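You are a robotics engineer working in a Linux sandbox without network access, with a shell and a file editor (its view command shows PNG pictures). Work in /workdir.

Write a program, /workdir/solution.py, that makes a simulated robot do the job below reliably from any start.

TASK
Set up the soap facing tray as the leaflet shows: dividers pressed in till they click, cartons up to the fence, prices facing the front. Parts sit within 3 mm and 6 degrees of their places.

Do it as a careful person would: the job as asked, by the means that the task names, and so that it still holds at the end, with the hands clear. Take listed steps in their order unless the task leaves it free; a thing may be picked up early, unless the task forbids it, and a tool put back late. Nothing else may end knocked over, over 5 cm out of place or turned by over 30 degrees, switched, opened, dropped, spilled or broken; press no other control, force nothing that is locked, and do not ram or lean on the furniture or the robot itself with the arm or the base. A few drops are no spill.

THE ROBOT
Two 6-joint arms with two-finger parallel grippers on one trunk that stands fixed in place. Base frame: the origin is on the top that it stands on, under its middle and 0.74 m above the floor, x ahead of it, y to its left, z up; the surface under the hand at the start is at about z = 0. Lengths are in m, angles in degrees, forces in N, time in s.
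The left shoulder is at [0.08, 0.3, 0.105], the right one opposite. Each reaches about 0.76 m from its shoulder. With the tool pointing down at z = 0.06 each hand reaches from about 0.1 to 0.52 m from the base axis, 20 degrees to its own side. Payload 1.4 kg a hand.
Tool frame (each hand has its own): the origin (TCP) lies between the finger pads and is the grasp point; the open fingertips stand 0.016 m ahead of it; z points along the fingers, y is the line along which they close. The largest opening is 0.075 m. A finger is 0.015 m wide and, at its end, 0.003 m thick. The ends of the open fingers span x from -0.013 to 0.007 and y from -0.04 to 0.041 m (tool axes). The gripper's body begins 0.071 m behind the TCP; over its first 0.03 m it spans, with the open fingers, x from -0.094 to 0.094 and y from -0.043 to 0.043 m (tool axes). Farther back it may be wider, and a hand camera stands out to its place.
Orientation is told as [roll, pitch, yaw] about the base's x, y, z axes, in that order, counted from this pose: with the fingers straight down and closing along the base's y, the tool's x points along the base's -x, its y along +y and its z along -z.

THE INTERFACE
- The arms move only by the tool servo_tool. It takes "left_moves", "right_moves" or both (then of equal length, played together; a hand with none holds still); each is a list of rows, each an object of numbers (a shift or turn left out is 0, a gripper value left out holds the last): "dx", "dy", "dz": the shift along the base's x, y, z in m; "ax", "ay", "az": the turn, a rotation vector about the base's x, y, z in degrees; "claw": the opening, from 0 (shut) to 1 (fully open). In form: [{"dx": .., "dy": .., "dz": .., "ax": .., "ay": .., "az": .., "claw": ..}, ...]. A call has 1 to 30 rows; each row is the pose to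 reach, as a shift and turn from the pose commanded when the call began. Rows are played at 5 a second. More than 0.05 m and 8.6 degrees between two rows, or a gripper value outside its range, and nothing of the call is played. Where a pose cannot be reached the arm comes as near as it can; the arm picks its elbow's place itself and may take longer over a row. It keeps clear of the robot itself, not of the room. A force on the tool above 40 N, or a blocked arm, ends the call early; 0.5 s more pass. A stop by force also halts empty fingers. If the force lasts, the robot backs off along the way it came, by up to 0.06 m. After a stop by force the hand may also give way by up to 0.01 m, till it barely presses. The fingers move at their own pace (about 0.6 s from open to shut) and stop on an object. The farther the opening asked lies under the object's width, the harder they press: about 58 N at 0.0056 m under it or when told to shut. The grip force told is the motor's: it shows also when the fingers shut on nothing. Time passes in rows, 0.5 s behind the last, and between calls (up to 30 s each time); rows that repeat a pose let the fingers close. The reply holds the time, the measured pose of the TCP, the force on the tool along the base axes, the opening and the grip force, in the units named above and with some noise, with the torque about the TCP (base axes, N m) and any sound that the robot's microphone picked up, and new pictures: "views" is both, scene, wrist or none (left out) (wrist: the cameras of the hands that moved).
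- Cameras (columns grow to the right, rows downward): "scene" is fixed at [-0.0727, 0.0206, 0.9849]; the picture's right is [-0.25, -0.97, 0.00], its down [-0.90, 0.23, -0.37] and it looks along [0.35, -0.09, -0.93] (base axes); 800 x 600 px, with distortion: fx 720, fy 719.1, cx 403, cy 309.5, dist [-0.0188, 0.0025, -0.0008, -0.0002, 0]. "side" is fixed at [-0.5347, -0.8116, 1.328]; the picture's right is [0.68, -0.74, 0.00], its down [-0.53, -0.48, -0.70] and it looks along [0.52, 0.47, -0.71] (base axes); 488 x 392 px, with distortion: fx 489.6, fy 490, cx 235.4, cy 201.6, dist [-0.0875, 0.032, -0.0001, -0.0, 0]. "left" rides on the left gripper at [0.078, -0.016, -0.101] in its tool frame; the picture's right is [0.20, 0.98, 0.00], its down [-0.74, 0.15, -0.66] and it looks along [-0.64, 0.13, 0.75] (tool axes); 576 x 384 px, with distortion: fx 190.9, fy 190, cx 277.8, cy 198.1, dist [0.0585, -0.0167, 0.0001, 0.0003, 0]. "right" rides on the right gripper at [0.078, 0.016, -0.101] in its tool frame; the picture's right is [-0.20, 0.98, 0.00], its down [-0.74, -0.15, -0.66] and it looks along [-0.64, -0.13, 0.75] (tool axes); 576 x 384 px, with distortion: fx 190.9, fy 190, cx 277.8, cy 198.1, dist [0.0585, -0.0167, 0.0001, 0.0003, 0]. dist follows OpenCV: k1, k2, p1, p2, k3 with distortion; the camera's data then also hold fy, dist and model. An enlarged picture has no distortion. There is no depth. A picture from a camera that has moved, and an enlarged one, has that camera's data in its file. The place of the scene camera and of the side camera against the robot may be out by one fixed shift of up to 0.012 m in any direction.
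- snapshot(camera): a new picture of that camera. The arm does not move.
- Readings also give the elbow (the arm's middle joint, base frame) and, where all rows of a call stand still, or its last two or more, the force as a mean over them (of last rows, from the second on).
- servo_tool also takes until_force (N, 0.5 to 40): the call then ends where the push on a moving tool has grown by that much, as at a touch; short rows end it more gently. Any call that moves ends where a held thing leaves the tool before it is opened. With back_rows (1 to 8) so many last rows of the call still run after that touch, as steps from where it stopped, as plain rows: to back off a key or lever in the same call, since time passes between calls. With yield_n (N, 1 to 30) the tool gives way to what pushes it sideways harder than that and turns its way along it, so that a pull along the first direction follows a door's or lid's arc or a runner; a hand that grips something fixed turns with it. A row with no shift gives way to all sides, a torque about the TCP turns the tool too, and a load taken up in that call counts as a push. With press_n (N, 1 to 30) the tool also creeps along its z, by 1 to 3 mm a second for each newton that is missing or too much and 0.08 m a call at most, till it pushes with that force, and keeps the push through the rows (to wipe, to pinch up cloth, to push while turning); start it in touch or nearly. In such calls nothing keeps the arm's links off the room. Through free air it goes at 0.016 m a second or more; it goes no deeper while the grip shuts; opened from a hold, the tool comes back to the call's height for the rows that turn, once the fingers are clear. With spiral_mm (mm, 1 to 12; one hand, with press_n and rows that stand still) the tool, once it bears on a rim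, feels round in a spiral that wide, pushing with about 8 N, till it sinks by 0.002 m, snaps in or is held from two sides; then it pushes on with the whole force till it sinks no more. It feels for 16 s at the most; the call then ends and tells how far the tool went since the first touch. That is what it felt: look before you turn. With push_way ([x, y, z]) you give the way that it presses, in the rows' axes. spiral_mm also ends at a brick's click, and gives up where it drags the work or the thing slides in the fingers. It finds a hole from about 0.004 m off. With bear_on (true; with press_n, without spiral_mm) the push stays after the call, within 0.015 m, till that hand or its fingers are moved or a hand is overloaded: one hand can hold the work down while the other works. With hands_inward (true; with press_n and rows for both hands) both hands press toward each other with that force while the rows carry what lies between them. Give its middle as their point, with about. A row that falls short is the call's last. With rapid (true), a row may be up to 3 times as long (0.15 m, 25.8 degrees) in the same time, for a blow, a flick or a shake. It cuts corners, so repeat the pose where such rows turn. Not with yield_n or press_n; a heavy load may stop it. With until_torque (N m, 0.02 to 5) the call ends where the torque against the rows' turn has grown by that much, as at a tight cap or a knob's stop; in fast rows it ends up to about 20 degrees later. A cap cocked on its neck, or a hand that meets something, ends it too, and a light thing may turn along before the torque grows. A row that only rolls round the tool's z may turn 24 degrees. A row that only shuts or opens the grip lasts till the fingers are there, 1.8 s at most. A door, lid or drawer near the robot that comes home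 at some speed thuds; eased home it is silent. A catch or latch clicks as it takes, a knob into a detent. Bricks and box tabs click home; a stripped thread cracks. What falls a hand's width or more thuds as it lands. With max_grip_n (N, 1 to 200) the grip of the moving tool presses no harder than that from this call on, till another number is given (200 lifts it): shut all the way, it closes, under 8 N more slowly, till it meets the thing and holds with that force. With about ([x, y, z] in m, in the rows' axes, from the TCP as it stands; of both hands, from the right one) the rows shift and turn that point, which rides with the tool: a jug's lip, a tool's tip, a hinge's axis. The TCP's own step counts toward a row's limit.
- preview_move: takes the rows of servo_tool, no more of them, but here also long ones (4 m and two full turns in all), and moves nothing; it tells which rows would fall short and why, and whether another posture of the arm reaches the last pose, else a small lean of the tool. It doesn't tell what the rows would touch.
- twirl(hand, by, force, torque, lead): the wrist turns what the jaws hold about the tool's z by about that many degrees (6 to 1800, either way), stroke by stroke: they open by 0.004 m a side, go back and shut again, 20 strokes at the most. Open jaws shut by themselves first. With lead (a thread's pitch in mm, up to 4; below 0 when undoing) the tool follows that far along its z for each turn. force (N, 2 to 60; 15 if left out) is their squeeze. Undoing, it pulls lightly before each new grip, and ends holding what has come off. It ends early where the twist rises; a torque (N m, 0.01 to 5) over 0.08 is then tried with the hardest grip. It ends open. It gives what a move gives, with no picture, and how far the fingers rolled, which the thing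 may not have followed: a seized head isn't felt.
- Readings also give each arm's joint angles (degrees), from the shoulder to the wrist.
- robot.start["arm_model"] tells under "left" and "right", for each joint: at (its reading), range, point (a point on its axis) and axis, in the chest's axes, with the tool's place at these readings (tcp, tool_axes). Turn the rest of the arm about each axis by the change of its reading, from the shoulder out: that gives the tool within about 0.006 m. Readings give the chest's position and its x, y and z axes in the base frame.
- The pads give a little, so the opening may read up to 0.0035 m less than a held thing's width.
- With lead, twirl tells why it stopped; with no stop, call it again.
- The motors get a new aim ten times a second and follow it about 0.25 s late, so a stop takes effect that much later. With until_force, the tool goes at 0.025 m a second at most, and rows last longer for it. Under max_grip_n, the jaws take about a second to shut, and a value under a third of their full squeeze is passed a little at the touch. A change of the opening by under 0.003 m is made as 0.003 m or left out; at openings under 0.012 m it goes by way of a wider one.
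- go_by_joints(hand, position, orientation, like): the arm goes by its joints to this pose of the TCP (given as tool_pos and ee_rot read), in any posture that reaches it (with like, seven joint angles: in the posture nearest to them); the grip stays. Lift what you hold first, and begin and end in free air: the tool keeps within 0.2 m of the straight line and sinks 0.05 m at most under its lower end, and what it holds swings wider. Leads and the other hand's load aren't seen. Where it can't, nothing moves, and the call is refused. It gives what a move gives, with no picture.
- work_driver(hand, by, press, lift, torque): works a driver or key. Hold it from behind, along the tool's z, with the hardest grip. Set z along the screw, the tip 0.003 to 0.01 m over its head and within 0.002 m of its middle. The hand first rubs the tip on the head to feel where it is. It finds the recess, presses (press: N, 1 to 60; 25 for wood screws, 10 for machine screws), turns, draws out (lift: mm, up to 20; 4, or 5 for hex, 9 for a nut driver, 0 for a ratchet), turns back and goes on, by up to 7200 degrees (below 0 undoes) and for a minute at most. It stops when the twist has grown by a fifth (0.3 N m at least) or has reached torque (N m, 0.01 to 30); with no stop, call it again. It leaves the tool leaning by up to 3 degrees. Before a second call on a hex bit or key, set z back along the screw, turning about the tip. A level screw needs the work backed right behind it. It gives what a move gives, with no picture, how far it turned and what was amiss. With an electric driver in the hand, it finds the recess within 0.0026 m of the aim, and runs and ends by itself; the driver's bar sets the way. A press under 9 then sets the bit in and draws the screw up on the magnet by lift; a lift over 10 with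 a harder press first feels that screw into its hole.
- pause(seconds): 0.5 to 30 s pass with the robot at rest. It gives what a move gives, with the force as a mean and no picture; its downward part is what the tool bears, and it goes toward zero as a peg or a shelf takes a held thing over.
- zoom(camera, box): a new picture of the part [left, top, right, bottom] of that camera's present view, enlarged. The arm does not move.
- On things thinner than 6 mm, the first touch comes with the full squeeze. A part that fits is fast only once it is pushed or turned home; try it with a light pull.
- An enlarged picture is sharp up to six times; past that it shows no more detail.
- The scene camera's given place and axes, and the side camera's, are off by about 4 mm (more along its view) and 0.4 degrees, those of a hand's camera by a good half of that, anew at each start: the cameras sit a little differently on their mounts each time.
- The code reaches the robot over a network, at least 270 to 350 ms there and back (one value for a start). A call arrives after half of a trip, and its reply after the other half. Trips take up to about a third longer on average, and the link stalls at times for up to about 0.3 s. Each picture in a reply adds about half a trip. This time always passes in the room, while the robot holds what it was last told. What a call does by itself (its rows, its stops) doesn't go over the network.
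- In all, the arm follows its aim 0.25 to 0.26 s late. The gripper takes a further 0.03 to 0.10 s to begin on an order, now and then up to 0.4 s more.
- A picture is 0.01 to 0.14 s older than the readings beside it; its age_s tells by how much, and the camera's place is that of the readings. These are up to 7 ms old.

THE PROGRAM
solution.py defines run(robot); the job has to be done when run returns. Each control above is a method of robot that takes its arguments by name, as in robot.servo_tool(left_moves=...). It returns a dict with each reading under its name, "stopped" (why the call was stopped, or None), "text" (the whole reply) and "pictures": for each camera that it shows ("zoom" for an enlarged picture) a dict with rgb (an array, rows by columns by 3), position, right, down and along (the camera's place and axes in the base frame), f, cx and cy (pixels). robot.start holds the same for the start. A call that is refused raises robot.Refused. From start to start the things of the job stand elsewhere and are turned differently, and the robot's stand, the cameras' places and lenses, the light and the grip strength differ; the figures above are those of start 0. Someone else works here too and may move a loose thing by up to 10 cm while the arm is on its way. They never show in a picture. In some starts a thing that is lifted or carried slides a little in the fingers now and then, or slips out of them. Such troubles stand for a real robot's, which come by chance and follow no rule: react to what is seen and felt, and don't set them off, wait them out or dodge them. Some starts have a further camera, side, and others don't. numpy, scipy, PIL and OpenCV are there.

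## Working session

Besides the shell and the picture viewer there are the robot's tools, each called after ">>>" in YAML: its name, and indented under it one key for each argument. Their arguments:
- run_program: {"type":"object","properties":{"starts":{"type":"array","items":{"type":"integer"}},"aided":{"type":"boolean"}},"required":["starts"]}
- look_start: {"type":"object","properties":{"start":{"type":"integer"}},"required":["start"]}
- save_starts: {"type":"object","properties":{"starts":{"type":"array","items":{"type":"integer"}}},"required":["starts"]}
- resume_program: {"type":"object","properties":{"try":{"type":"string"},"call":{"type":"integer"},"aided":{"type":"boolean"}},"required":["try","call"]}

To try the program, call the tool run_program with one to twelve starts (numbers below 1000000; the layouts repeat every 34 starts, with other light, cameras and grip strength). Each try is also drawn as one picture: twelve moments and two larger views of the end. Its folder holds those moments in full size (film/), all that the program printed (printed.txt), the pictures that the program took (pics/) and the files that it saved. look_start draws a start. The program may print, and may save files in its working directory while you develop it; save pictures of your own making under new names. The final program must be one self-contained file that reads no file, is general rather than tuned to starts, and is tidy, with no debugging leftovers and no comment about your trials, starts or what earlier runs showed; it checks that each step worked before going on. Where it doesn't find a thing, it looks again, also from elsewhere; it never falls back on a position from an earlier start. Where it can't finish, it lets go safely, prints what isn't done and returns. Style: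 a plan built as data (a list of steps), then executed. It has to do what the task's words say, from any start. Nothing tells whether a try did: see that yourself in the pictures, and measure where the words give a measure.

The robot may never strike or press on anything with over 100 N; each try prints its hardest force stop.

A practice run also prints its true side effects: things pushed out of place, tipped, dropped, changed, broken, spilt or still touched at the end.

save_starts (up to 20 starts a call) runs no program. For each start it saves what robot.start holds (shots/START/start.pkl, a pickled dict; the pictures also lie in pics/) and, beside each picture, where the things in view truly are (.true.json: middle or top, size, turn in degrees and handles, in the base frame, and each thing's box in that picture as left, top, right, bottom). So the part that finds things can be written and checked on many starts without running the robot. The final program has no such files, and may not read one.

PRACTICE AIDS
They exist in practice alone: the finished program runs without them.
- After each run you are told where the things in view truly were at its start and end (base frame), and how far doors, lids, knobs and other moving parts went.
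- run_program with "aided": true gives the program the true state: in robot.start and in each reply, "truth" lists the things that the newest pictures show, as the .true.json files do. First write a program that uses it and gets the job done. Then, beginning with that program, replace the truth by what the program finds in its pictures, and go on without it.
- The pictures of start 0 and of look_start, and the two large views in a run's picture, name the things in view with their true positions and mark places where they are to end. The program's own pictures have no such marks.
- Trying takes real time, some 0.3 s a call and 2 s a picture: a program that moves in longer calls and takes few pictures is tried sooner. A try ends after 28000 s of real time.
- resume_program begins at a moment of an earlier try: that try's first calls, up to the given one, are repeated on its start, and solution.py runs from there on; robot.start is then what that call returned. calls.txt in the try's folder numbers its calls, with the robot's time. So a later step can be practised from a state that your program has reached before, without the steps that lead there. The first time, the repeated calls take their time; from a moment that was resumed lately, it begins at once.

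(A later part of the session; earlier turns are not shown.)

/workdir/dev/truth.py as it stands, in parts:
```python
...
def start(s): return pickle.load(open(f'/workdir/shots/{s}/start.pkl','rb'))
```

```bash
cd /workdir; cat src/l_skill.py
```

```text
# ---------------------------------------------------------------- handling parts

# For each kind: the grip (N); the heights over its seat (m) at which it meets its guides and at which it is surely
# between them; how closely it is aimed (m); and along which of its own axes its seat does not hold it.
Handling = namedtuple("Handling", "grip entry inside aim loose")
HANDLING = {"divider": Handling(200, 0.0141, 0.0092, 0.0005, (0, 0, 0)), "fence": Handling(200, 0.017, 0.0125, 0.0006, (0, 0, 0)),
            "ticket": Handling(40, 0.0153, 0.0108, 0.0005, (1, 0, 0)), "sled": Handling(200, 0.004, 0.0025, 0.0003, (0, 1, 0)),
            "carton": Handling(22, 0.0, 0.003, 0.0007, (1, 1, 0))}
# Where to aim on one try after another, in steps of twice the aim's tolerance.
SEARCH = [(0, 0), (0, 0), (1, 1), (-1, -1), (1, -1), (-1, 1), (2, 0), (-2, 0), (0, 2), (0, -2)]
# A carton comes down in the middle of the room that its lane has: how far behind its place, and how high over it (m).
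LANE_DESCENT = [(0.01, 0.062), (0.007, 0.034), (0.006, 0.008)]
# It is set down a little behind its place, to keep it off what stands in front of it.
LANE_SPARE = 0.5 * MM
PINCH = np.array([[x, y, z] for x, z in ((0, 14), (-12, -10), (12, -10)) for y in (-15, 15)]) * MM


def box_corners(shape):
    return np.array(list(product(*zip(shape.lo, shape.hi))))


def resting_doubt(part, by):
    """The covariance of a part's shifts and turns where it rests. A plate in a slot can also lean."""
    if part.astray:
        return np.diag(np.square(ASTRAY_DOUBT * by / (4 * MM)))
    cover = np.diag(np.square([by, by, 0.3 * MM, 0.2 * DEG, 0.2 * DEG, by / 0.045]))
    if part.kind in ("divider", "fence"):
        length = part.pose[:3, np.argmax(part.shape.hi)]
        cover[3:, 3:] += np.outer(length, length) * (1.5 * DEG) ** 2
    return cover


def levelled(pose, seat, loose=(1, 1, 0)):
    """The pose as level as a seat, and off it only along the seat's loose axes."""
    d = gap(UPRIGHT, inv(seat) @ pose)
    return seat @ moved(UPRIGHT, np.r_[d[:3] * loose, 0, 0, d[5] * loose[0] * loose[1]])


def strays(part, seat):
    """How far a part is off its seat in the ways that the seat leaves to it. A degree counts as half a millimetre."""
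    d = gap(UPRIGHT, inv(seat) @ levelled(part.pose, seat, HANDLING[part.kind].loose))
    return max(norm(d[:3]), abs(d[5]) / DEG * 0.5 * MM)


def off_guides(kind, pose, seat):
    """How far a part seems to be off its seat, on the level, in the ways that the seat holds it."""
    return norm((inv(seat) @ pose)[:2, 3] * np.subtract(1, HANDLING[kind].loose[:2]))


class Hands(Rig):
    """Takes parts, hands them over and puts them in. Grasps stay in `tried` unless they have worked."""

    def __init__(self, robot):
        super().__init__(robot)
        self.tried = []

    def close_on(self, leg):
        arm, part = leg.arm, leg.part
        arm.leg, arm.failures = leg, 0
        arm.set_fingers(0.0, max_grip_n=HANDLING[part.kind].grip)
        trace('closed', arm.opening, leg.width)  #DBG
        if not leg.width - 0.0035 < arm.opening < leg.width + 0.003:
            self.world.suspects.add(part)
            raise Trouble(f"the {arm.side} fingers did not close on the {part.name}")
        off = gap(np.eye(4), inv(part.pose @ leg.tool) @ arm.pose)
        arm.unsure = part.astray or self.other(arm).unsure and self.other(arm).load is part
        arm.load, part.astray = part, False
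        arm.grip = arm.first_grip = inv(leg.tool @ moved(np.eye(4), off * (1, 0, 1, 0, 1, 0)))

    def let_go(self, arm, pose):
        """Opens the fingers and draws them off the part, which comes to rest at this pose."""
        arm.load.pose, arm.load = pose, None
        arm.set_fingers(opened(arm.leg.width, Planner.RELEASE), max_grip_n=200)
        arm.line(moved(arm.pose, Z * (arm.leg.depth + 0.014)), free=False)

    def leave(self, arm, pose):
        """Lets go of a part that is to be taken again, and looks where it has come to rest."""
        part = arm.load
        arm.relax()
        self.let_go(arm, moved(pose, gap(pose, arm.pose @ arm.grip) * (1, 1, 0, 0, 0, 1)))
        self.must_see(arm, part, resting_doubt(part, 1.2 * MM))

    def make_out(self, arm, part):
        """Looks at a part from high above. One that has gone astray is first made out anew."""
        thought = part.pose
        if part.astray and not self.look(arm, part, resting_doubt(part, 1.3 * part.doubt), zoom=3):
            self.world.forget(part)
            self.search_below(arm)
            raise Trouble(f"the {part.name} does not lie as it seemed to")
        if part.astray:
            lies_flat = Relief([t for t in self.world.things if t is not part]).settle(part, arm.pose[:3, 3])
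            part.astray, part.doubt = not lies_flat or part.lead < 0.15, 2 * MM
        self.confirm(arm, part, thought)

    def confirm(self, arm, part, thought):
        """Looks at a part that is to be taken. One that lies otherwise than was thought needs a new plan."""
        self.must_see(arm, part, resting_doubt(part, 1.25 * part.doubt))
        trace('made out', part.astray, round(part.lead, 2), np.round(gap(thought, part.pose) * 1000, 1)) if part.lead > 0.02 else 0  #DBG
        if norm(gap(thought, part.pose)[3:]) > 12 * DEG:
            raise Trouble(f"the {part.name} lies another way than it seemed to")

    def take(self, leg):
        """Grasps a part where it rests, and lifts it unless it is only to be shifted."""
        arm, part = leg.arm, leg.part
        hover = max(leg.rise_in, leg.depth + 0.01)
        self.tried.append((arm, part.kind, part.pose @ leg.tool))
        self.park(self.other(arm))
        self.come_over(arm, moved(part.pose @ leg.tool, Z * hover), opened(leg.width, leg.gap))
        self.make_out(arm, part)
        self.come_down(arm, moved(part.pose @ leg.tool, Z * hover))
        self.confirm(arm, part, part.pose)
        tool = part.pose @ leg.tool
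        arm.line(moved(tool, Z * (leg.depth + 0.004)))
        arm.trim(moved(tool, Z * (leg.depth + 0.004)), PINCH, np.tile((1, 1, 0.3), (len(PINCH), 1)), 0.0012)
        arm.line(tool, free=False)
        arm.trim(tool, PINCH, np.ones_like(PINCH), 0.0015, most=3, free=False)
        trace('at grasp', np.round(gap(arm.pose, tool) * 1000, 1))  #DBG
        if norm(gap(arm.pose, tool)[:3]) > 0.0045:
            raise Trouble(f"something keeps the {arm.side} fingers from the {part.name}")
        if leg.depth < 0.005:
            arm.drop(0.003)
        self.close_on(leg)
        if not leg.in_place:
            arm.line(moved(arm.pose, Z * leg.rise_in), free=False)
        self.tried.pop()

    def hand_over(self, giving, taking):
        """Passes the part from one hand to the other in the air."""
        giver, taker, part = giving.arm, taking.arm, giving.part
        self.travel(giver, giver.joints(giving.to @ inv(giver.grip))[0])
        self.must_see(giver)
        self.tried.append((taker, part.kind, taking.to @ taking.tool))
        self.travel(taker, taker.joints(part.pose @ taking.tool @ shift(0, 0, -0.05))[0], opened(taking.width, 0.007))
        for back in (taking.depth + 0.008, 0):
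            self.look_across(taker, giver)
            taker.line(part.pose @ taking.tool @ shift(0, 0, -back))
            taker.trim(part.pose @ taking.tool @ shift(0, 0, -back), PINCH, np.ones_like(PINCH), 0.001)
        self.close_on(taking)
        giver.load = None
        giver.set_fingers(opened(giving.width, 0.006), max_grip_n=200)
        giver.line(giver.pose @ shift(0, 0, -0.05))
        self.must_see(taker)
        self.tried.pop()

    def look_across(self, taker, giver):
        """Lets one hand's camera find the part that the other holds."""
        self.bodies()
        part, cover = giver.load, giver.offset.expect(giver.q)
        giver.load = None
        try:
            self.must_see(taker, part, cover + np.diag(self.GRIP_DOUBT ** 2))
            giver.offset.learn(part.pose @ inv(giver.grip), cover / 2)
            giver.grip = inv(giver.pose) @ part.pose
        finally:
            giver.load = part

    def square(self, arm, tool, enough):
        """Trims the hand towards a pose, with most care for the tilt of its load.

        Tells whether that took much of a move."""
        middle, began = apply(tool, arm.grip[:3, 3]), arm.q
        keys = apply(inv(tool), middle + 0.06 * np.array([X, -X, Y, -Y]))
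        arm.trim(tool, keys, np.tile((0.6, 0.6, 1), (4, 1)), enough, 4)
        return norm(arm.q - began) > 0.6 * DEG

    def aim(self, arm, pose, enough):
        """Trims the hand until a drop will bring the lower corners of its load to their places at this pose."""
        corners = box_corners(arm.load.shape)
        corners = corners[corners @ pose[2, :3] < 0]
        keys = np.vstack([corners, corners.mean(0), corners.mean(0) + 0.04 * pose[2, :3]])
        weights = np.array([(1, 1, 0)] * 4 + [(0, 0, 3), (0.25, 0.25, 0)])
        arm.trim(pose @ inv(arm.grip), apply(arm.grip, keys), weights, enough, 8, drop=True)

    def height(self, arm, seat):
        """How high the load is over a seat."""
        return (arm.pose @ arm.grip)[2, 3] - seat[2, 3]

    def enter(self, arm, seat, holder):
        """Gets the load between its guides. Where it lands on their rim, it is lifted and aimed anew."""
        rule = HANDLING[arm.load.kind]
        for _ in SEARCH:
            aside = np.multiply(SEARCH[arm.failures % len(SEARCH)], 2 * rule.aim)
            mark = moved(seat @ shift(*aside, 0), Z * max(rule.entry - 0.001, 0))
            for enough in (0.0012, 0.002):
                self.must_see(arm, holder)
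                if arm.load.kind == "fence" and holder is self.tray:
                    self.sight_along(arm)
                if not self.square(arm, arm.over(mark @ inv(arm.grip), 0.007), enough):
                    break
            self.aim(arm, mark, rule.aim)
            arm.drop(self.height(arm, seat) - min(rule.inside, rule.entry) + 0.0035)
            trace('dropped', arm.failures, np.round(gap(seat, arm.pose @ arm.grip) * 1000, 1), arm.force)  #DBG
            if self.height(arm, seat) > rule.entry + 0.007:
                break
            if self.height(arm, seat) > rule.inside:
                arm.push(7 if rule.entry > 0.01 else 3)
                if rule.entry > 0.01 and self.height(arm, seat) < rule.inside - 0.002:
                    return
                arm.relax()
                trace('pushed', np.round(gap(seat, arm.pose @ arm.grip) * 1000, 1), arm.force)  #DBG
            if self.height(arm, seat) < rule.inside:
                return
            arm.failures += 1
            arm.drop(self.height(arm, mark) - 0.007)
        raise Trouble(f"the {arm.load.name} does not go between its guides")

    def stand_in_lane(self, arm, seat):
        """Sets a carton on its place.

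        It would tip rather than slide, so one that is off is lifted and set down anew."""
        for _ in range(2):
            if self.height(arm, seat) < 0.004:
                arm.drop(self.height(arm, seat) - 0.007)
            self.enter(arm, seat, self.tray)
            if strays(Thing(arm.load.name, arm.pose @ arm.grip), seat) < 1.4 * MM:
                return

    def lower(self, arm, seat):
        """Takes the load down between deep guides until it rests."""
        arm.line(arm.over(seat @ inv(arm.grip), 0.003), free=False)
        if any(HANDLING[arm.load.kind].loose):
            self.aim(arm, seat, 0.0008)
        arm.drop(self.height(arm, seat) + 0.0035)
        trace('down', np.round(gap(seat, arm.pose @ arm.grip) * 1000, 1), arm.force)  #DBG
        highest = 0.0035 if arm.load.kind == "fence" else 0.006
        if arm.load.kind == "fence" and self.height(arm, seat) > 0.0025:
            arm.push(8)
            arm.relax()
            trace('fence pushed', np.round(gap(seat, arm.pose @ arm.grip) * 1000, 1), arm.force)  #DBG
        if self.height(arm, seat) > highest or off_guides(arm.load.kind, arm.pose @ arm.grip, seat) > 0.004:
            arm.failures, arm.unsure = arm.failures + 1, True
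            raise Trouble(f"the {arm.load.name} sticks in its guides")

    def slide(self, arm, seat):
        """Shifts the load to its place, in the ways that its seat leaves to it. A sled on its guides is free in all."""
        part, pose = arm.load, arm.pose @ arm.grip
        is_out = arm.leg.in_place and part.kind == "sled" and off_guides("sled", pose, seat) > 2.6 * MM
        loose = (1, 1, 0) if is_out else HANDLING[part.kind].loose
        goal = moved(pose, np.r_[gap(levelled(pose, seat, loose), seat)[:3], gap(pose, seat)[3:] * all(loose[:2])])
        corners = box_corners(part.shape)
        corners = corners[corners @ seat[2, :3] < 0]
        if is_out or strays(Thing(part.name, pose), seat) > 0.9 * MM:
            arm.trim(goal @ inv(arm.grip), apply(arm.grip, corners), np.tile((1, 1, 0.45), (4, 1)), 0.0008, 5, free=False)
        trace('slid', np.round(gap(UPRIGHT, inv(seat) @ pose) * 1000, 1), np.round(gap(UPRIGHT, inv(seat) @ arm.pose @ arm.grip) * 1000, 1))  #DBG

    def press(self, arm):
        """Pushes the load down harder and harder until it clicks, each time with less of the torque that was felt."""
        rest, lever, torque = arm.aim, arm.pose[:3, :3] @ arm.grip[:3, 3], np.zeros(3)
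        for force in (16, 19, 21, 23, 25, 27, 29):
            if not self.clicked:
                arm.push(force, torque - cross(lever, Z * force), rest)
                felt = (arm.torque - cross(lever, arm.force)) * (1, 1, 0)
                trace('press', force, np.round(torque, 2), arm.force, np.round(felt, 2), np.round(arm.pose[:3, 3] * 1000, 1))  #DBG
                torque = np.clip(torque + 0.7 * felt, -0.8, 0.8)

    def click_in(self, arm, seat):
        """Presses a divider in and lets go of it. Its click may be heard late."""
        try:
            self.press(arm)
            arm.relax()
            self.let_go(arm, seat)
        finally:
            self.world.fast += [inv(self.tray.pose) @ seat] * self.clicked
        if not self.clicked:
            raise Trouble("the divider has not clicked")

    def bring_over(self, leg):
        """Carries the load to just above its guides; gives its seat."""
        arm, holder, is_carton = leg.arm, leg.holder, leg.part.kind == "carton"
        local = shift(0, LANE_SPARE * is_carton, 0) @ inv(holder.pose) @ leg.to
        way = LANE_DESCENT if is_carton else [(0, HANDLING[leg.part.kind].entry + 0.007)]

        def tool(behind, height):
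            return holder.pose @ shift(0, behind, height) @ local @ inv(arm.grip)

        high = way[0][0], leg.rise_out + 0.004
        self.park(self.other(arm))
        self.come_over(arm, tool(*high))
        self.must_see(arm, holder, None if holder is self.tray else resting_doubt(holder, 1.5 * MM))
        self.come_down(arm, tool(*high))
        if len(way) > 1:
            self.square(arm, tool(*high), 0.0015)
        for spot in [spot for spot in way[:-1] if spot[1] < high[1]] + way[-1:]:
            arm.line(tool(*spot), 0.006)
            miss = gap(tool(*spot) @ arm.grip, arm.pose @ arm.grip)
            trace('descent', spot, np.round(miss * 1000, 1), arm.force)  #DBG
            if miss[2] > 0.006 or norm(miss[:2]) > 0.008:
                raise Trouble(f"something is in the way of the {leg.part.name}")
        return holder.pose @ local

    def put_in(self, leg):
        """Brings the load down into its seat and lets go. A divider is pressed in if that is its last place."""
        arm, part, rule = leg.arm, leg.part, HANDLING[leg.part.kind]
        self.tried.append((arm, part.kind, leg.to @ leg.tool))
        seat = leg.to if leg.in_place else self.bring_over(leg)
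        self.clicked = False
        if part.kind == "carton":
            self.stand_in_lane(arm, seat)
        elif not leg.in_place:
            self.enter(arm, seat, leg.holder)
            if rule.entry > 0.01:
                self.lower(arm, seat)
        if not leg.is_last:
            self.leave(arm, seat)
        elif part.kind == "divider":
            self.click_in(arm, seat)
        else:
            arm.relax()
            if any(rule.loose):
                self.slide(arm, seat)
            self.let_go(arm, levelled(arm.pose @ arm.grip, seat, rule.loose))
        trace('RESULT', part.name, self.clicked, np.round(gap(UPRIGHT, inv(seat) @ part.pose) * 1000, 1)) if leg.is_last else 0  #DBG
        self.tried.pop()

    def put_down(self, leg):
        """Sets the load down on a free spot of the table."""
        arm, hover = leg.arm, moved(leg.to, Z * leg.rise_out)
        self.tried.append((arm, leg.part.kind, leg.to @ leg.tool))
        self.come_over(arm, hover @ inv(arm.grip))
        self.look(arm)
        self.come_down(arm, hover @ inv(arm.grip))
        self.look(arm)
        arm.line(arm.over(leg.to @ inv(arm.grip), 0.005))
        arm.drop(self.height(arm, leg.to) + 0.004)
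        self.leave(arm, leg.to)
        self.tried.pop()

    def go(self, legs):
        """Moves a part along a route."""
        if not legs[0].arm.load:
            self.take(legs[0])
        if len(legs) > 1:
            self.hand_over(*legs)
        (self.put_in if legs[-1].holder else self.put_down)(legs[-1])

    def withdraw(self):
        """From wherever they are, and with what they still hold, takes both hands out of the way."""
        for arm in sorted(self.arms, key=lambda arm: arm.load is not None):
            if not arm.in_step:
                arm.relax()
            if arm.has_lost:
                print(f"The {arm.load.name} has slipped out of the {arm.side} hand.")
                self.world.forget(arm.load)
                arm.load = None
            if arm.shut and not arm.load:
                arm.set_fingers(opened(max(arm.opening, arm.leg.width), 0.005), max_grip_n=200)
            if not arm.parked:
                self.back_off(arm)
                self.park(arm)
```

```bash
cd /workdir; cat runs/038_start229/printed.txt | tail -30; sed -n 445,470p runs/038_start229/calls.txt | cut -c1-260; grep -rh "out of reach" runs/*/texts.txt | sed 's/.*\(Row[^|]*out of reach[^|]*\).*/\1/' | cut -c1-300 | sort | uniq -c | sort -rn | head -30
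```

```text
At the yellow ticket: the right arm was stopped: the pose is out of its reach.
While drawing back: the right arm was stopped: the pose is out of its reach.
While drawing back: the right arm was stopped: the pose is out of its reach.
While drawing back: the right arm was stopped: the pose is out of its reach.
Giving up: the hands cannot get clear.
While finishing: the right arm was stopped: the pose is out of its reach.
While finishing: the right arm was stopped: the pose is out of its reach.
While finishing: the right arm was stopped: the pose is out of its reach.
Not done: the yellow ticket at (70, -49.4, 40) mm on the tray.
Not done: the pink carton at (-70, -27.8, 50) mm on the tray.
Not done: the green carton at (0, -27.8, 50) mm on the tray.
Not done: the yellow carton at (70, -27.8, 50) mm on the tray.
Not done: the pink carton at (-70, 3.2, 50) mm on the tray.
Not done: the green carton at (0, 3.2, 50) mm on the tray.
Not done: the yellow carton at (70, 3.2, 50) mm on the tray.
445 878.8 s zoom
446 887.7 s servo_tool
447 892.6 s servo_tool
448 893.0 s zoom
449 895.4 s servo_tool
450 895.7 s zoom
451 898.4 s servo_tool
452 899.6 s servo_tool
453 900.9 s servo_tool
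454 902.0 s servo_tool
455 903.0 s servo_tool
456 905.9 s servo_tool
457 906.9 s servo_tool
458 908.0 s servo_tool
459 909.0 s servo_tool
460 910.1 s servo_tool
461 911.2 s servo_tool
462 912.4 s servo_tool
463 913.5 s servo_tool
464 914.5 s servo_tool
465 915.6 s servo_tool
466 916.9 s servo_tool
      1 619 servo_tool {'right_moves': 5} time_s: 1143.6 | left_tool_pos: [-0.0035, 0.5403, 0.2528] | left_ee_rot: [-0.1, -30.5, 105.3] | left_contact_force: [-0.3, 0.1, 0.1] | left_torque: [-0.02, -0.01, -0.02] | left_gripper_width: 0.0175 | left_grip_force: 0.0 | left_joint angles: [-104.7, -16.5, 0.0, 90
      1 613 servo_tool {'right_moves': 3} time_s: 1271.4 | left_tool_pos: [-0.0066, 0.5455, 0.2453] | left_ee_rot: [0.2, -28.5, 104.8] | left_contact_force: [0.6, -0.3, -0.1] | left_torque: [0.0, 0.02, 0.01] | left_gripper_width: 0.0751 | left_grip_force: 0.1 | left_joint angles: [-105.1, -14.3, 0.0, 90.5, 
      1 612 servo_tool {'right_moves': 3} time_s: 1270.4 | left_tool_pos: [-0.0066, 0.5455, 0.2453] | left_ee_rot: [0.2, -28.5, 104.8] | left_contact_force: [0.6, 0.0, -0.2] | left_torque: [-0.01, -0.02, 0.0] | left_gripper_width: 0.0751 | left_grip_force: 0.2 | left_joint angles: [-105.1, -14.3, 0.0, 90.5,
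      1 610 servo_tool {'right_moves': 15} time_s: 1267.4 | left_tool_pos: [-0.0066, 0.5455, 0.2453] | left_ee_rot: [0.2, -28.5, 104.8] | left_contact_force: [0.8, 0.8, 0.5] | left_torque: [0.0, 0.0, 0.0] | left_gripper_width: 0.0751 | left_grip_force: 0.0 | left_joint angles: [-105.1, -14.3, 0.0, 90.5, 75.
      1 608 servo_tool {'right_moves': 9} time_s: 1260.5 | left_tool_pos: [-0.0066, 0.5455, 0.2453] | left_ee_rot: [0.2, -28.5, 104.8] | left_contact_force: [0.0, -0.4, -0.4] | left_torque: [0.0, -0.03, -0.02] | left_gripper_width: 0.0751 | left_grip_force: 0.1 | left_joint angles: [-105.1, -14.3, 0.0, 90.5
      1 601 servo_tool {'right_moves': 8} time_s: 1239.9 | left_tool_pos: [-0.0066, 0.5455, 0.2453] | left_ee_rot: [0.2, -28.5, 104.8] | left_contact_force: [-0.5, -0.2, 0.2] | left_torque: [0.02, 0.03, 0.03] | left_gripper_width: 0.0751 | left_grip_force: 0.0 | left_joint angles: [-105.1, -14.3, 0.0, 90.5,
      1 599 servo_tool {'right_moves': 6} time_s: 1237.5 | left_tool_pos: [-0.0066, 0.5455, 0.2453] | left_ee_rot: [0.2, -28.5, 104.8] | left_contact_force: [-0.2, 0.2, -0.7] | left_torque: [-0.03, -0.02, -0.01] | left_gripper_width: 0.0751 | left_grip_force: 0.1 | left_joint angles: [-105.1, -14.3, 0.0, 90
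      1 589 servo_tool {'right_moves': 3} time_s: 1210.8 | left_tool_pos: [-0.0066, 0.5455, 0.2454] | left_ee_rot: [0.2, -28.5, 104.8] | left_contact_force: [-0.3, -0.1, -0.6] | left_torque: [0.02, -0.02, 0.02] | left_gripper_width: 0.0751 | left_grip_force: 0.1 | left_joint angles: [-105.1, -14.3, 0.0, 90.
      1 588 servo_tool {'right_moves': 3} time_s: 1209.7 | left_tool_pos: [-0.0066, 0.5455, 0.2454] | left_ee_rot: [0.2, -28.5, 104.8] | left_contact_force: [0.7, -0.2, 0.0] | left_torque: [0.01, 0.02, -0.01] | left_gripper_width: 0.0751 | left_grip_force: 0.0 | left_joint angles: [-105.1, -14.3, 0.0, 90.5,
      1 586 servo_tool {'right_moves': 14} time_s: 1206.7 | left_tool_pos: [-0.0066, 0.5455, 0.2454] | left_ee_rot: [0.2, -28.5, 104.8] | left_contact_force: [0.2, 0.1, -0.3] | left_torque: [-0.05, -0.01, 0.01] | left_gripper_width: 0.0751 | left_grip_force: 0.0 | left_joint angles: [-105.1, -14.3, 0.0, 90.
      1 584 servo_tool {'right_moves': 9} time_s: 1200.3 | left_tool_pos: [-0.0066, 0.5455, 0.2454] | left_ee_rot: [0.2, -28.5, 104.8] | left_contact_force: [0.3, 0.1, -0.4] | left_torque: [0.03, 0.05, 0.0] | left_gripper_width: 0.0751 | left_grip_force: 0.1 | left_joint angles: [-105.1, -14.3, 0.0, 90.5, 7
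      1 577 servo_tool {'right_moves': 7} time_s: 1179.8 | left_tool_pos: [-0.0065, 0.5455, 0.2454] | left_ee_rot: [0.2, -28.5, 104.8] | left_contact_force: [0.7, 0.1, 0.1] | left_torque: [-0.02, 0.0, -0.01] | left_gripper_width: 0.0751 | left_grip_force: 0.0 | left_joint angles: [-105.1, -14.3, 0.0, 90.5, 
      1 575 servo_tool {'right_moves': 6} time_s: 1177.6 | left_tool_pos: [-0.0065, 0.5455, 0.2454] | left_ee_rot: [0.2, -28.5, 104.8] | left_contact_force: [0.9, 0.0, 0.2] | left_torque: [0.0, 0.0, -0.01] | left_gripper_width: 0.0751 | left_grip_force: 0.1 | left_joint angles: [-105.1, -14.3, 0.0, 90.5, 75
      1 554 servo_tool {'left_moves': 5} time_s: 1187.6 | left_tool_pos: [0.1459, -0.1971, 0.0377] | left_ee_rot: [1.6, -26.5, -100.7] | left_contact_force: [-1.5, 5.7, -0.4] | left_torque: [-0.07, 0.05, 0.01] | left_gripper_width: 0.066 | left_grip_force: 0.1 | left_joint angles: [79.3, 39.6, 0.0, 72.2, 42
      1 550 servo_tool {'left_moves': 5} time_s: 1085.9 | left_tool_pos: [0.145, -0.1971, 0.0413] | left_ee_rot: [1.7, -26.5, -100.8] | left_contact_force: [0.0, -1.0, 2.5] | left_torque: [0.04, 0.07, 0.04] | left_gripper_width: 0.0664 | left_grip_force: 0.0 | left_joint angles: [79.4, 39.5, 0.0, 71.6, 43.5
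      1 536 servo_tool {'right_moves': 18} time_s: 1092.5 | left_tool_pos: [-0.0064, 0.5453, 0.2455] | left_ee_rot: [0.1, -28.5, 104.8] | left_contact_force: [1.1, 0.6, -1.1] | left_torque: [0.01, 0.06, -0.02] | left_gripper_width: 0.0751 | left_grip_force: 0.1 | left_joint angles: [-105.1, -14.3, 0.0, 90.5
      1 534 servo_tool {'right_moves': 10} time_s: 1089.5 | left_tool_pos: [-0.0064, 0.5453, 0.2454] | left_ee_rot: [0.1, -28.5, 104.8] | left_contact_force: [1.3, 0.3, -0.6] | left_torque: [0.03, 0.06, 0.02] | left_gripper_width: 0.0751 | left_grip_force: 0.1 | left_joint angles: [-105.1, -14.3, 0.0, 90.6,
      1 532 servo_tool {'right_moves': 7} time_s: 1084.4 | left_tool_pos: [-0.0064, 0.5453, 0.2452] | left_ee_rot: [0.2, -28.4, 104.7] | left_contact_force: [0.6, 0.0, -1.9] | left_torque: [0.07, 0.05, 0.02] | left_gripper_width: 0.0751 | left_grip_force: 0.1 | left_joint angles: [-105.1, -14.3, 0.0, 90.6, 
      1 523 servo_tool {'left_moves': 5} time_s: 982.0 | left_tool_pos: [0.1974, 0.2484, 0.0221] | left_ee_rot: [-1.6, 7.4, -137.7] | left_contact_force: [1.1, 1.4, 1.5] | left_torque: [0.02, 0.07, -0.04] | left_gripper_width: 0.0484 | left_grip_force: 0.0 | left_joint angles: [46.9, -27.2, 0.0, 150.5, 58.2
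      1 418 servo_tool {'right_moves': 5} time_s: 828.9 | left_tool_pos: [-0.0031, 0.5395, 0.2511] | left_ee_rot: [-0.3, -29.9, 105.1] | left_contact_force: [0.8, 2.3, 1.6] | left_torque: [-0.07, 0.0, 0.03] | left_gripper_width: 0.0554 | left_grip_force: 0.1 | left_joint angles: [-104.9, -16.4, 0.0, 90.9, 7
      1 191 servo_tool {'left_moves': 7} time_s: 366.9 | left_tool_pos: [0.2211, 0.3305, 0.0472] | left_ee_rot: [2.0, -1.7, 3.8] | left_contact_force: [0.9, 1.4, 1.4] | left_torque: [-0.06, 0.02, -0.04] | left_gripper_width: 0.022 | left_grip_force: 0.1 | left_joint angles: [-7.8, -13.6, 0.0, 134.2, 57.5, 9
      1 179 servo_tool {'left_moves': 7} time_s: 344.6 | left_tool_pos: [0.2195, 0.3305, 0.0497] | left_ee_rot: [1.3, -1.2, 3.8] | left_contact_force: [0.0, -0.4, 1.2] | left_torque: [0.01, 0.04, -0.03] | left_gripper_width: 0.022 | left_grip_force: 0.0 | left_joint angles: [-8.4, -13.5, 0.0, 133.6, 58.6, 9
      1 165 servo_tool {'left_moves': 7} time_s: 316.2 | left_tool_pos: [0.2214, 0.3256, 0.0475] | left_ee_rot: [1.6, -1.8, 3.5] | left_contact_force: [-1.0, 1.3, 1.9] | left_torque: [-0.07, 0.07, -0.04] | left_gripper_width: 0.0221 | left_grip_force: 0.1 | left_joint angles: [-6.6, -13.7, 0.0, 134.1, 57.7,
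      1 151 servo_tool {'left_moves': 7} time_s: 275.8 | left_tool_pos: [0.201, 0.3225, 0.0508] | left_ee_rot: [0.6, -20.9, -31.7] | left_contact_force: [0.1, 0.8, 1.7] | left_torque: [-0.04, 0.07, -0.04] | left_gripper_width: 0.022 | left_grip_force: 0.0 | left_joint angles: [-13.8, -38.1, 0.0, 146.3, 56.4
```

```bash
cd /workdir; cat dev/t_229.py; cat src/d_kin.py; cat dev/fake.py
```

```text
from t_188 import *
arms=[Arm(None,start(25),h) for h in('left','right')]
for c in (448,450):
    P=pic('038_start229',c); v=View(P); a=arms[1]; q=a.chain.solve(v.given@inv(a.given_mount)); T=a.chain.pose(q)
    print(c,np.round(q/DEG,1),a.chain.margin(q)/DEG,np.round(T[:3].T,3).tolist()); print(a.chain.forward(q)[1])
print(a.chain.lo/DEG,a.chain.hi/DEG,a.chain.least/DEG,a.chain.most/DEG)

# ---------------------------------------------------------------- arm geometry

TOOL_DOWN = np.diag([-1.0, 1.0, -1.0])


def signed_angle(a, b, axis):
    return np.arctan2(cross(a, b) @ axis, b @ a - (a @ axis) * (b @ axis))


def turns(axis, angles):
    """Rotation matrices about one axis."""
    K, angles = cross(np.eye(3), axis), np.asarray(angles)[..., None, None]
    return np.eye(3) + np.sin(angles) * K + (1 - np.cos(angles)) * (K @ K)


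class Chain:
    """An arm's joints: a turntable, three parallel pitch joints, and a wrist of two crossing joints."""

    def __init__(self, start, side):
        model = start["arm_model"][side]
        chest = frame(np.array(start["chest axes"], float).T, start["chest position"])
        self.used = [k for k, (lo, hi) in enumerate(model["range"]) if hi > lo]
        self.at = np.array(model["at"])[self.used] * DEG
        self.lo, self.hi = np.array(model["range"])[self.used].T * DEG
        self.points = apply(chest, np.array(model["point"])[self.used])
        self.axes = unit(np.array(model["axis"])[self.used] @ chest[:3, :3].T)
        u, _, vt = np.linalg.svd(np.array(model["tool_axes"], float).T)
        self.tool = chest @ frame(u @ vt, model["tcp"])
        self.ahead = unit(cross(self.axes[1], Z))
        wrist = self.points[5] + self.axes[5] * ((self.points[4] - self.points[5]) @ self.axes[5])
        self.wrist = apply(inv(self.tool), wrist)
        self.flat = [complex((p - self.points[0]) @ self.ahead, p[2]) for p in (*self.points[1:4], wrist)]
        straight = self.at[2] + np.angle((self.flat[2] - self.flat[1]) / (self.flat[1] - self.flat[0]))
        self.least, self.most = self.lo.copy(), self.hi.copy()
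        self.least[2], self.least[4], self.most[4] = straight + 10 * DEG, 15 * DEG, 165 * DEG

    def forward(self, q):
        """The tool's pose, and a point and the axis of each joint; for one posture or many."""
        q = np.asarray(q)
        R, p, points, axes = np.broadcast_to(np.eye(3), q.shape[:-1] + (3, 3)), np.zeros(q.shape[:-1] + (3,)), [], []
        for k, (point, axis) in enumerate(zip(self.points, self.axes)):
            points.append(R @ point + p)
            axes.append(R @ axis)
            R = R @ turns(axis, q[..., k] - self.at[k])
            p = points[-1] - R @ point
        T = np.zeros(q.shape[:-1] + (4, 4))
        T[..., :3, :3], T[..., :3, 3], T[..., 3, 3] = R, p, 1
        return T @ self.tool, np.stack(points, -2), np.stack(axes, -2)

    def pose(self, q):
        return self.forward(q)[0]

    def jacobian(self, q):
        T, points, axes = self.forward(q)
        return np.c_[cross(axes, T[:3, 3] - points), axes].T

    def solve(self, T):
        """The joint angles for tool poses, with the elbow up. Out of reach, the arm is straight."""
        wrist = T[..., :3, :3] @ self.wrist + T[..., :3, 3] - self.points[0] * (1, 1, 0)
        swing = wrap(np.arctan2(wrist[..., 1], wrist[..., 0]) - heading(self.ahead))
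        R = turns(Z, -swing) @ T[..., :3, :3]
        side, z0 = self.axes[1], self.tool[:3, 2]
        pitch = signed_angle(z0, R[..., 2], side)
        shoulder, elbow, knuckle, centre = self.flat
        target = np.hypot(wrist[..., 0], wrist[..., 1]) + 1j * wrist[..., 2]
        reach = target + (knuckle - centre) * np.exp(-1j * pitch) - shoulder
        a, b, d = abs(elbow - shoulder), abs(knuckle - elbow), np.abs(reach)
        upper = a * reach / d * np.exp(1j * np.arccos(np.clip((a * a + d * d - b * b) / (2 * a * d), -1, 1)))
        first, second = -np.angle(upper / (elbow - shoulder)), -np.angle((reach - upper) / (knuckle - elbow))
        R = turns(side, -pitch) @ R
        lean = signed_angle(z0, R[..., 2], self.axes[4])
        roll = signed_angle(self.tool[:3, 0], (turns(self.axes[4], -lean) @ R)[..., 0], self.axes[5])
        q = self.at + np.stack([swing * self.axes[0, 2], first, second - first, pitch - second, lean, roll], -1)
        middle = (self.lo + self.hi) / 2
        return middle + wrap(q - middle)

    def margin(self, q):
        """How far the nearest joint is from the end of its useful range."""
        return np.minimum(q - self.least, self.most - q).min(-1)


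def link_solid(a, b, radius):
    """An eight-sided bar from a to b."""
    along = unit(b - a)
    side = unit(cross(along, Z + 0.01 * X))
    ring = [radius * (np.cos(t) * side + np.sin(t) * cross(along, side)) for t in np.arange(8) * np.pi / 4]
    return Solid([(p + r) / MM for p in (a - 0.7 * radius * along, b + 0.7 * radius * along) for r in ring], "unknown", False)


def arm_shape(chain, q):
    """The arm's links, from its foot to its wrist, in the base frame."""
    _, points, _ = chain.forward(q)
    bends = [points[0] * (1, 1, 0), *points[1:4]]
    return Shape([link_solid(a, b, r) for a, b, r in zip(bends, bends[1:], (0.06, 0.055, 0.055))])
"""Offline stand-in for the scene camera, from the saved tiles."""
from lib import *
def dec(p): return {**p,'rgb':cv2.imdecode(p['rgb'],1)}
class FakeCam:
    def __init__(s,n):
        D=s.D=pickle.load(open(f'/workdir/parked/{n}.pkl','rb')); s.scene=dec(D['scene']); s.zooms=0
        s.start={**D['start'],'pictures':{c:dec(p) for c,p in D['start']['pictures'].items()}}
        v=View(s.scene); s.k=k=3.2; s.big=cv2.resize(v.rgb,None,fx=k,fy=k,interpolation=cv2.INTER_CUBIC); s.f=v.f*k; s.c=(v.c+.5)*k-.5
        for p in D['tiles']:
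            t=View(dec(p)); r=s.f/t.f; M=np.array([[r,0,s.c[0]-r*t.c[0]],[0,r,s.c[1]-r*t.c[1]]])
            w=cv2.warpAffine(t.rgb,M,s.big.shape[1::-1],flags=cv2.INTER_CUBIC); m=np.zeros(t.rgb.shape[:2],np.uint8); m[20:-20,20:-20]=1
            m=cv2.warpAffine(m,M,s.big.shape[1::-1],flags=cv2.INTER_NEAREST)>0; s.big[m]=w[m]
    def snapshot(s,camera): return {'pictures':{'scene':s.scene},'stopped':None}
    def zoom(s,camera,box):
        s.zooms+=1; l,t,r,b=box; z=800/(r-l); p={k:v for k,v in s.scene.items() if k not in('dist','fy')}
        p['f']=s.scene['f']*z; p['cx']=(s.scene['cx']+.5-l)*z-.5; p['cy']=(s.scene['cy']+.5-t)*z-.5; q=p['f']/s.f
        p['rgb']=cv2.warpAffine(s.big,np.array([[q,0,p['cx']-q*s.c[0]],[0,q,p['cy']-q*s.c[1]]]),(800,int((b-t)*z)),flags=cv2.INTER_CUBIC)
        return {'pictures':{'zoom':p},'stopped':None}
class Replay(FakeCam):
    """the scene snapshot of a run at a call, with the zooms that followed it"""
    class Refused(Exception): pass
    def __init__(s,run,call):
        L={int(l.split()[0]):l for l in open(f'/workdir/runs/{run}/texts.txt')}
        call=min(k for k in L if k>=call and 'snapshot' in L[k][:20]); s.scene=picture_of(run,call); s.zooms=0
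        v=View(s.scene); s.k=k=3.5; s.big=cv2.resize(v.rgb,None,fx=k,fy=k,interpolation=cv2.INTER_CUBIC); s.f=v.f*k; s.c=(v.c+.5)*k-.5
        while ' zoom ' in L.get(call+1,'') and 'scene' in L[call+1][:60]:
            call+=1; t=View(picture_of(run,call)); r=s.f/t.f; M=np.array([[r,0,s.c[0]-r*t.c[0]],[0,r,s.c[1]-r*t.c[1]]])
            w=cv2.warpAffine(t.rgb,M,s.big.shape[1::-1],flags=cv2.INTER_CUBIC); m=np.zeros(t.rgb.shape[:2],np.uint8); m[10:-10,10:-10]=1
            m=cv2.warpAffine(m,M,s.big.shape[1::-1],flags=cv2.INTER_NEAREST)>0; s.big[m]=w[m]
    def snapshot(s,camera): return {**FakeCam.snapshot(s,camera),'text':''}
    def zoom(s,camera,box): return {**FakeCam.zoom(s,camera,box),'text':''}
```

```bash
cd /workdir; for f in runs/*/texts.txt; do grep -H "out of reach" $f | python3 -c "
import sys,re
for l in sys.stdin:
    run=l.split('/')[1]; call=l.split(':',1)[1].split()[0]
    parts=[p.strip() for p in l.split('|') if 'reach' in p or 'stopp' in p]
    print(run,call,parts)
"; done | cut -c1-420; cat dev/t_188.py; ls runs/038_start229 runs/038_start229/film
```

```text
013_start8 151 ["left hand out of reach, approached as far as the arm can: row 6 (row 6: the arm would meet the robot's body; short by 0.004 m and 0.0 degrees)"]
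019_start7 532 ["right hand out of reach, approached as far as the arm can: row 3 (row 3: the arm would meet the robot's body; short by 0.009 m and 0.0 degrees)"]
019_start7 534 ["right hand out of reach, approached as far as the arm can: row 8 (row 8: the arm would meet the robot's body; short by 0.004 m and 0.0 degrees)"]
019_start7 536 ['right hand out of reach, approached as far as the arm can: row 1 (row 1: joint 4 at its end (1 is at the shoulder); short by 0.013 m and 2.0 degrees)']
019_start7 575 ["right hand out of reach, approached as far as the arm can: row 4 (row 4: the arm would meet the robot's body; short by 0.005 m and 0.0 degrees)"]
019_start7 577 ["right hand out of reach, approached as far as the arm can: row 4 (row 4: the arm would meet the robot's body; short by 0.003 m and 0.0 degrees)"]
019_start7 584 ["right hand out of reach, approached as far as the arm can: row 7 (row 7: the arm would meet the robot's body; short by 0.003 m and 0.0 degrees)"]
019_start7 586 ["right hand out of reach, approached as far as the arm can: row 11 (row 11: the arm would meet the robot's body; short by 0.004 m and 0.0 degrees)"]
019_start7 588 ['right hand out of reach, approached as far as the arm can: row 3 (row 3: joint 4 at its end (1 is at the shoulder); short by 0.005 m and 0.0 degrees)']
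019_start7 589 ['right hand out of reach, approached as far as the arm can: row 1 (row 1: joint 4 at its end (1 is at the shoulder); short by 0.011 m and 0.0 degrees)']
019_start7 599 ["right hand out of reach, approached as far as the arm can: row 4 (row 4: the arm would meet the robot's body; short by 0.008 m and 1.0 degrees)"]
019_start7 601 ["right hand out of reach, approached as far as the arm can: row 5 (row 5: the arm would meet the robot's body; short by 0.005 m and 0.0 degrees)"]
019_start7 608 ["right hand out of reach, approached as far as the arm can: row 7 (row 7: the arm would meet the robot's body; short by 0.006 m and 0.0 degrees)"]
019_start7 610 ["right hand out of reach, approached as far as the arm can: row 12 (row 12: the arm would meet the robot's body; short by 0.004 m and 0.0 degrees)"]
019_start7 612 ['right hand out of reach, approached as far as the arm can: row 3 (row 3: joint 4 at its end (1 is at the shoulder); short by 0.007 m and 0.0 degrees)']
019_start7 613 ['right hand out of reach, approached as far as the arm can: row 1 (row 1: joint 4 at its end (1 is at the shoulder); short by 0.011 m and 1.0 degrees)']
024_start13 165 ["left hand out of reach, approached as far as the arm can: row 6 (row 6: the arm would meet the robot's body; short by 0.003 m and 0.0 degrees)"]
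030_start59 418 ["right hand out of reach, approached as far as the arm can: row 1 (row 1: the arm would meet the robot's body; short by 0.009 m and 1.0 degrees)"]
034_start161 523 ["left hand out of reach, approached as far as the arm can: row 3 (row 3: the arm would meet the robot's body; short by 0.006 m and 0.0 degrees)"]
037_start177 554 ["left hand out of reach, approached as far as the arm can: row 4 (row 4: the arm would meet the robot's body; short by 0.004 m and 0.0 degrees)"]
037_start211 550 ["left hand out of reach, approached as far as the arm can: row 3 (row 3: the arm would meet the robot's body; short by 0.004 m and 0.0 degrees)"]
037_start217 179 ["left hand out of reach, approached as far as the arm can: row 5 (row 5: the arm would meet the robot's body; short by 0.003 m and 0.0 degrees)"]
037_start217 191 ["left hand out of reach, approached as far as the arm can: row 6 (row 6: the arm would meet the robot's body; short by 0.003 m and 0.0 degrees)"]
037_start217 619 ["right hand out of reach, approached as far as the arm can: row 5 (row 5: the arm would meet the robot's body; short by 0.004 m and 0.0 degrees)"]
from fake import *
def pic(run,call):
    d=f'/workdir/runs/{run}'; calls=[int(l.split()[0]) for l in open(d+'/calls.txt') if l.split()[0].isdigit() and l.split()[3] in('zoom','snapshot')]
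    files=sorted((f for f in glob.glob(d+'/pics/*.json') if not os.path.basename(f).startswith('000')),key=lambda f:int(os.path.basename(f).split('_')[0]))
    f=files[calls.index(call)]; P=json.load(open(f)); P['rgb']=cv2.imread(f[:-4]+'png')[...,::-1].copy(); return P
class Tidy(Replay):
    def __init__(s,run,call,zooms): s.load(run,call,zooms)
    def load(s,run,call,zooms):
        s.scene=pic(run,call); s.zooms=0
        v=View(s.scene); s.k=k=3.5; s.big=cv2.resize(v.rgb,None,fx=k,fy=k,interpolation=cv2.INTER_CUBIC); s.f=v.f*k; s.c=(v.c+.5)*k-.5
        for c in zooms:
            t=View(pic(run,c)); r=s.f/t.f; M=np.array([[r,0,s.c[0]-r*t.c[0]],[0,r,s.c[1]-r*t.c[1]]])
            w=cv2.warpAffine(t.rgb,M,s.big.shape[1::-1],flags=cv2.INTER_CUBIC); m=np.zeros(t.rgb.shape[:2],np.uint8); m[10:-10,10:-10]=1
            m=cv2.warpAffine(m,M,s.big.shape[1::-1],flags=cv2.INTER_NEAREST)>0; s.big[m]=w[m]
def show(J):
    for t in J.world.things:
        if t.kind in HOLDS and t.kind!='divider': print('  ',t.name,np.round(apply(inv(J.tray.pose),t.place)*1000,1),np.round(t.pose[2,:3],2),'ASTRAY'*t.astray)
if __name__=='__main__':
    R=Tidy('035_start188',562,[563,564]); J=offline('036_start188',591,robot=R)
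    c=min(J.world.named('pink carton'),key=lambda t:norm(t.place[:2]-(0.18,-0.14))); c.pose=shift(0.3,0,0.15); J.world.forget(c)
    J.survey(); show(J); print(J.next_step())
    if 'one' not in sys.argv:
      other=[t for t in J.world.named('pink carton') if not t.astray][0]; other.pose=J.seat(J.next_step())
      R.load('035_start188',609,range(610,615)); J.survey(); show(J); print(J.next_step())
    v=J.scene.close_up(J.tray.corners); cv2.imwrite('../v/a.png',overlay(v,J.world.things))
runs/038_start229:
calls.txt
film
film.png
pics
printed.txt
solution.py

runs/038_start229/film:
00_0s.png
01_32s.png
02_98s.png
03_142s.png
04_196s.png
05_296s.png
06_393s.png
07_550s.png
08_614s.png
09_691s.png
10_825s.png
11_917s.png
```

```bash
cd /workdir; cat > solution.py <<'EOF'
import numpy as np
def brief(r):
    t=r["text"]
    print(' || '.join(l for l in t.split('\n') if 'reach' in l or 'stop' in l or l.startswith('right_tool') or l.startswith('right_ee') or l.startswith('right_joint') or l.startswith('right_contact') or 'short' in l))
def run(robot):
    print(robot.start["text"]); 
    print('--- zero'); brief(robot.servo_tool(right_moves=[{"dz":0}]))
    for name,row in (("up",{"dz":0.03}),("x",{"dx":0.03}),("-y",{"dy":-0.03}),("-x",{"dx":-0.03})):
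        print('--- preview',name); print(robot.preview_move(right_moves=[row])["text"])
    print('--- up 5'); brief(robot.servo_tool(right_moves=[{"dz":0.005}]))
    print('--- up 5'); brief(robot.servo_tool(right_moves=[{"dz":0.005}]))
    print('--- up 30'); r=robot.servo_tool(right_moves=[{"dz":0.01},{"dz":0.02},{"dz":0.03}]); brief(r)
    p=list(r["right_tool_pos"]); p[2]+=0.08
    try:
        print('--- jump'); brief(robot.go_by_joints(hand="right",position=p,orientation=list(r["right_ee_rot"])))
    except robot.Refused as e: print('refused',e)
    print('--- zero'); brief(robot.servo_tool(right_moves=[{"dz":0}]))
EOF
```

```text
(no output)
```

>>> resume_program:
  try: "038_start229"
  call: 456
  aided: true

```text
start 229: the program ran to its end; ended at 913 s after 10 calls; force stops 0; side effects: none; picture: runs/039_start229/film.png
truly, at the start (base frame, m): facing tray base middle [0.387, -0.031, 0.016], turned -94.0 degrees; pull sled middle [0.585, 0.366, 0.027], turned 122.0 degrees; pull sled middle [0.47, 0.259, 0.027], turned -67.0 degrees; pull sled middle [0.454, 0.157, 0.027], turned -105.0 degrees; front fence middle [0.504, -0.032, 0.023], turned -92.0 degrees; pink price ticket middle [0.272, -0.053, 0.006], turned -78.0 degrees; pink soap carton middle [0.265, -0.232, 0.036], turned 140.0 degrees; pink soap carton middle [0.472, -0.213, 0.036], turned -89.0 degrees; green price ticket middle [0.531, -0.262, 0.005], turned -14.0 degrees; green soap carton middle [0.379, -0.29, 0.036], turned -84.0 degrees; green soap carton middle [0.362, -0.208, 0.036], turned -77.0 degrees; yellow price ticket middle [0.211, 0.256, 0.005], turned -138.0 degrees; yellow soap carton middle [0.218, -0.319, 0.036], turned -78.0 degrees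; yellow soap carton middle [0.453, -0.292, 0.036], turned 26.0 degrees; lane divider middle [0.312, 0.275, 0.033], turned -96.0 degrees; lane divider middle [0.308, 0.235, 0.033], turned -96.0 degrees
truly, at the end (base frame, m): facing tray base middle [0.387, -0.031, 0.016], turned -94.0 degrees; pull sled middle [0.37, 0.04, 0.037], turned -94.0 degrees; pull sled middle [0.366, -0.03, 0.037], turned -94.0 degrees; pull sled middle [0.361, -0.099, 0.037], turned -94.0 degrees; front fence middle [0.338, -0.028, 0.028], turned -94.0 degrees; pink price ticket middle [0.342, 0.043, 0.04], turned -94.0 degrees; pink soap carton middle [0.265, -0.232, 0.036], turned 140.0 degrees; pink soap carton middle [0.472, -0.213, 0.036], turned -89.0 degrees; green price ticket middle [0.337, -0.029, 0.04], turned -94.0 degrees; green soap carton middle [0.379, -0.29, 0.036], turned -84.0 degrees; green soap carton middle [0.362, -0.208, 0.036], turned -77.0 degrees; yellow price ticket middle [0.211, 0.256, 0.005], turned -138.0 degrees; yellow soap carton middle [0.218, -0.319, 0.036], turned -78.0 degrees; yellow soap carton middle [0.453, -0.292, 0.036], turned 26.0 degrees; lane divider middle [0.387, -0.067, 0.033], turned -94.0 degrees; lane divider middle [0.392, 0.003, 0.033], turned -94.0 degrees
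0.08, 0.04, 0.07]
right_gripper_width: 0.0485
right_grip_force: 0.0
right_joint angles: [80.9, 40.3, 0.0, 66.5, 38.5, 112.1, 35.9]
right_elbow: [0.0901, -0.1121, 0.3061]
right hand out of reach, approached as far as the arm can: row 10 (row 10: the arm would meet the other arm; short by 0.004 m and 0.0 degrees)
right joints allow a turn about the tool's z of: [70.0, 0.0]
chest position: [-0.0, 0.0, 0.1052]
chest axes: [[1.0, 0.0, 0.0], [0.0, 1.0, 0.0], [0.0, 0.0, 1.0]]
--- zero
right_tool_pos: [0.1846, 0.2357, 0.0772] || right_ee_rot: [6.2, -40.0, 35.8] || right_contact_force: [0.8, 7.0, 1.3] || right_joint angles: [80.9, 40.3, 0.0, 66.5, 38.5, 112.1, 35.9]
--- preview up
right hand would fall short: row 1 (row 1: the arm would meet the other arm; short by 0.03 m and 0.0 degrees; no clear posture reaches the last pose from here; it does with the tool turned by [0.0, 13.0, 8.0] degrees about the base axes)
--- preview x
every row is in reach
--- preview -y
every row is in reach
--- preview -x
right hand would fall short: row 1 (row 1: the arm would meet the other arm; short by 0.03 m and 0.0 degrees; no clear posture reaches the last pose from here; it does with the tool turned by [0.0, 13.0, 8.0] degrees about the base axes)
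--- up 5
right_tool_pos: [0.1844, 0.2356, 0.0772] || right_ee_rot: [6.2, -40.0, 35.8] || right_contact_force: [1.6, 7.4, 0.3] || right_joint angles: [81.0, 40.3, 0.0, 66.6, 38.5, 112.1, 35.9] || right hand out of reach, approached as far as the arm can: row 1 (row 1: the arm would meet the other arm; short by 0.005 m and 0.0 degrees)
--- up 5
right_tool_pos: [0.1844, 0.2356, 0.0772] || right_ee_rot: [6.2, -40.0, 35.8] || right_contact_force: [0.9, 6.8, -0.1] || right_joint angles: [81.0, 40.3, 0.0, 66.6, 38.5, 112.1, 35.9] || right hand out of reach, approached as far as the arm can: row 1 (row 1: the arm would meet the other arm; short by 0.005 m and 0.0 degrees)
--- up 30
right_tool_pos: [0.1843, 0.2355, 0.0772] || right_ee_rot: [6.2, -40.0, 35.8] || right_contact_force: [0.6, 6.5, 0.2] || right_joint angles: [81.0, 40.2, 0.0, 66.6, 38.5, 112.1, 35.9] || right hand out of reach, approached as far as the arm can: row 1 (row 1: the arm would meet the other arm; short by 0.01 m and 0.0 degrees)
--- jump
refused it found no way there; nothing moved
--- zero
right_tool_pos: [0.1842, 0.2355, 0.0772] || right_ee_rot: [6.2, -40.0, 35.8] || right_contact_force: [1.6, 6.4, 0.1] || right_joint angles: [81.0, 40.2, 0.0, 66.6, 38.5, 112.1, 35.9]
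```

```bash
cd /workdir; cp dev/solution_038.py solution.py
```

```text
(no output)
```

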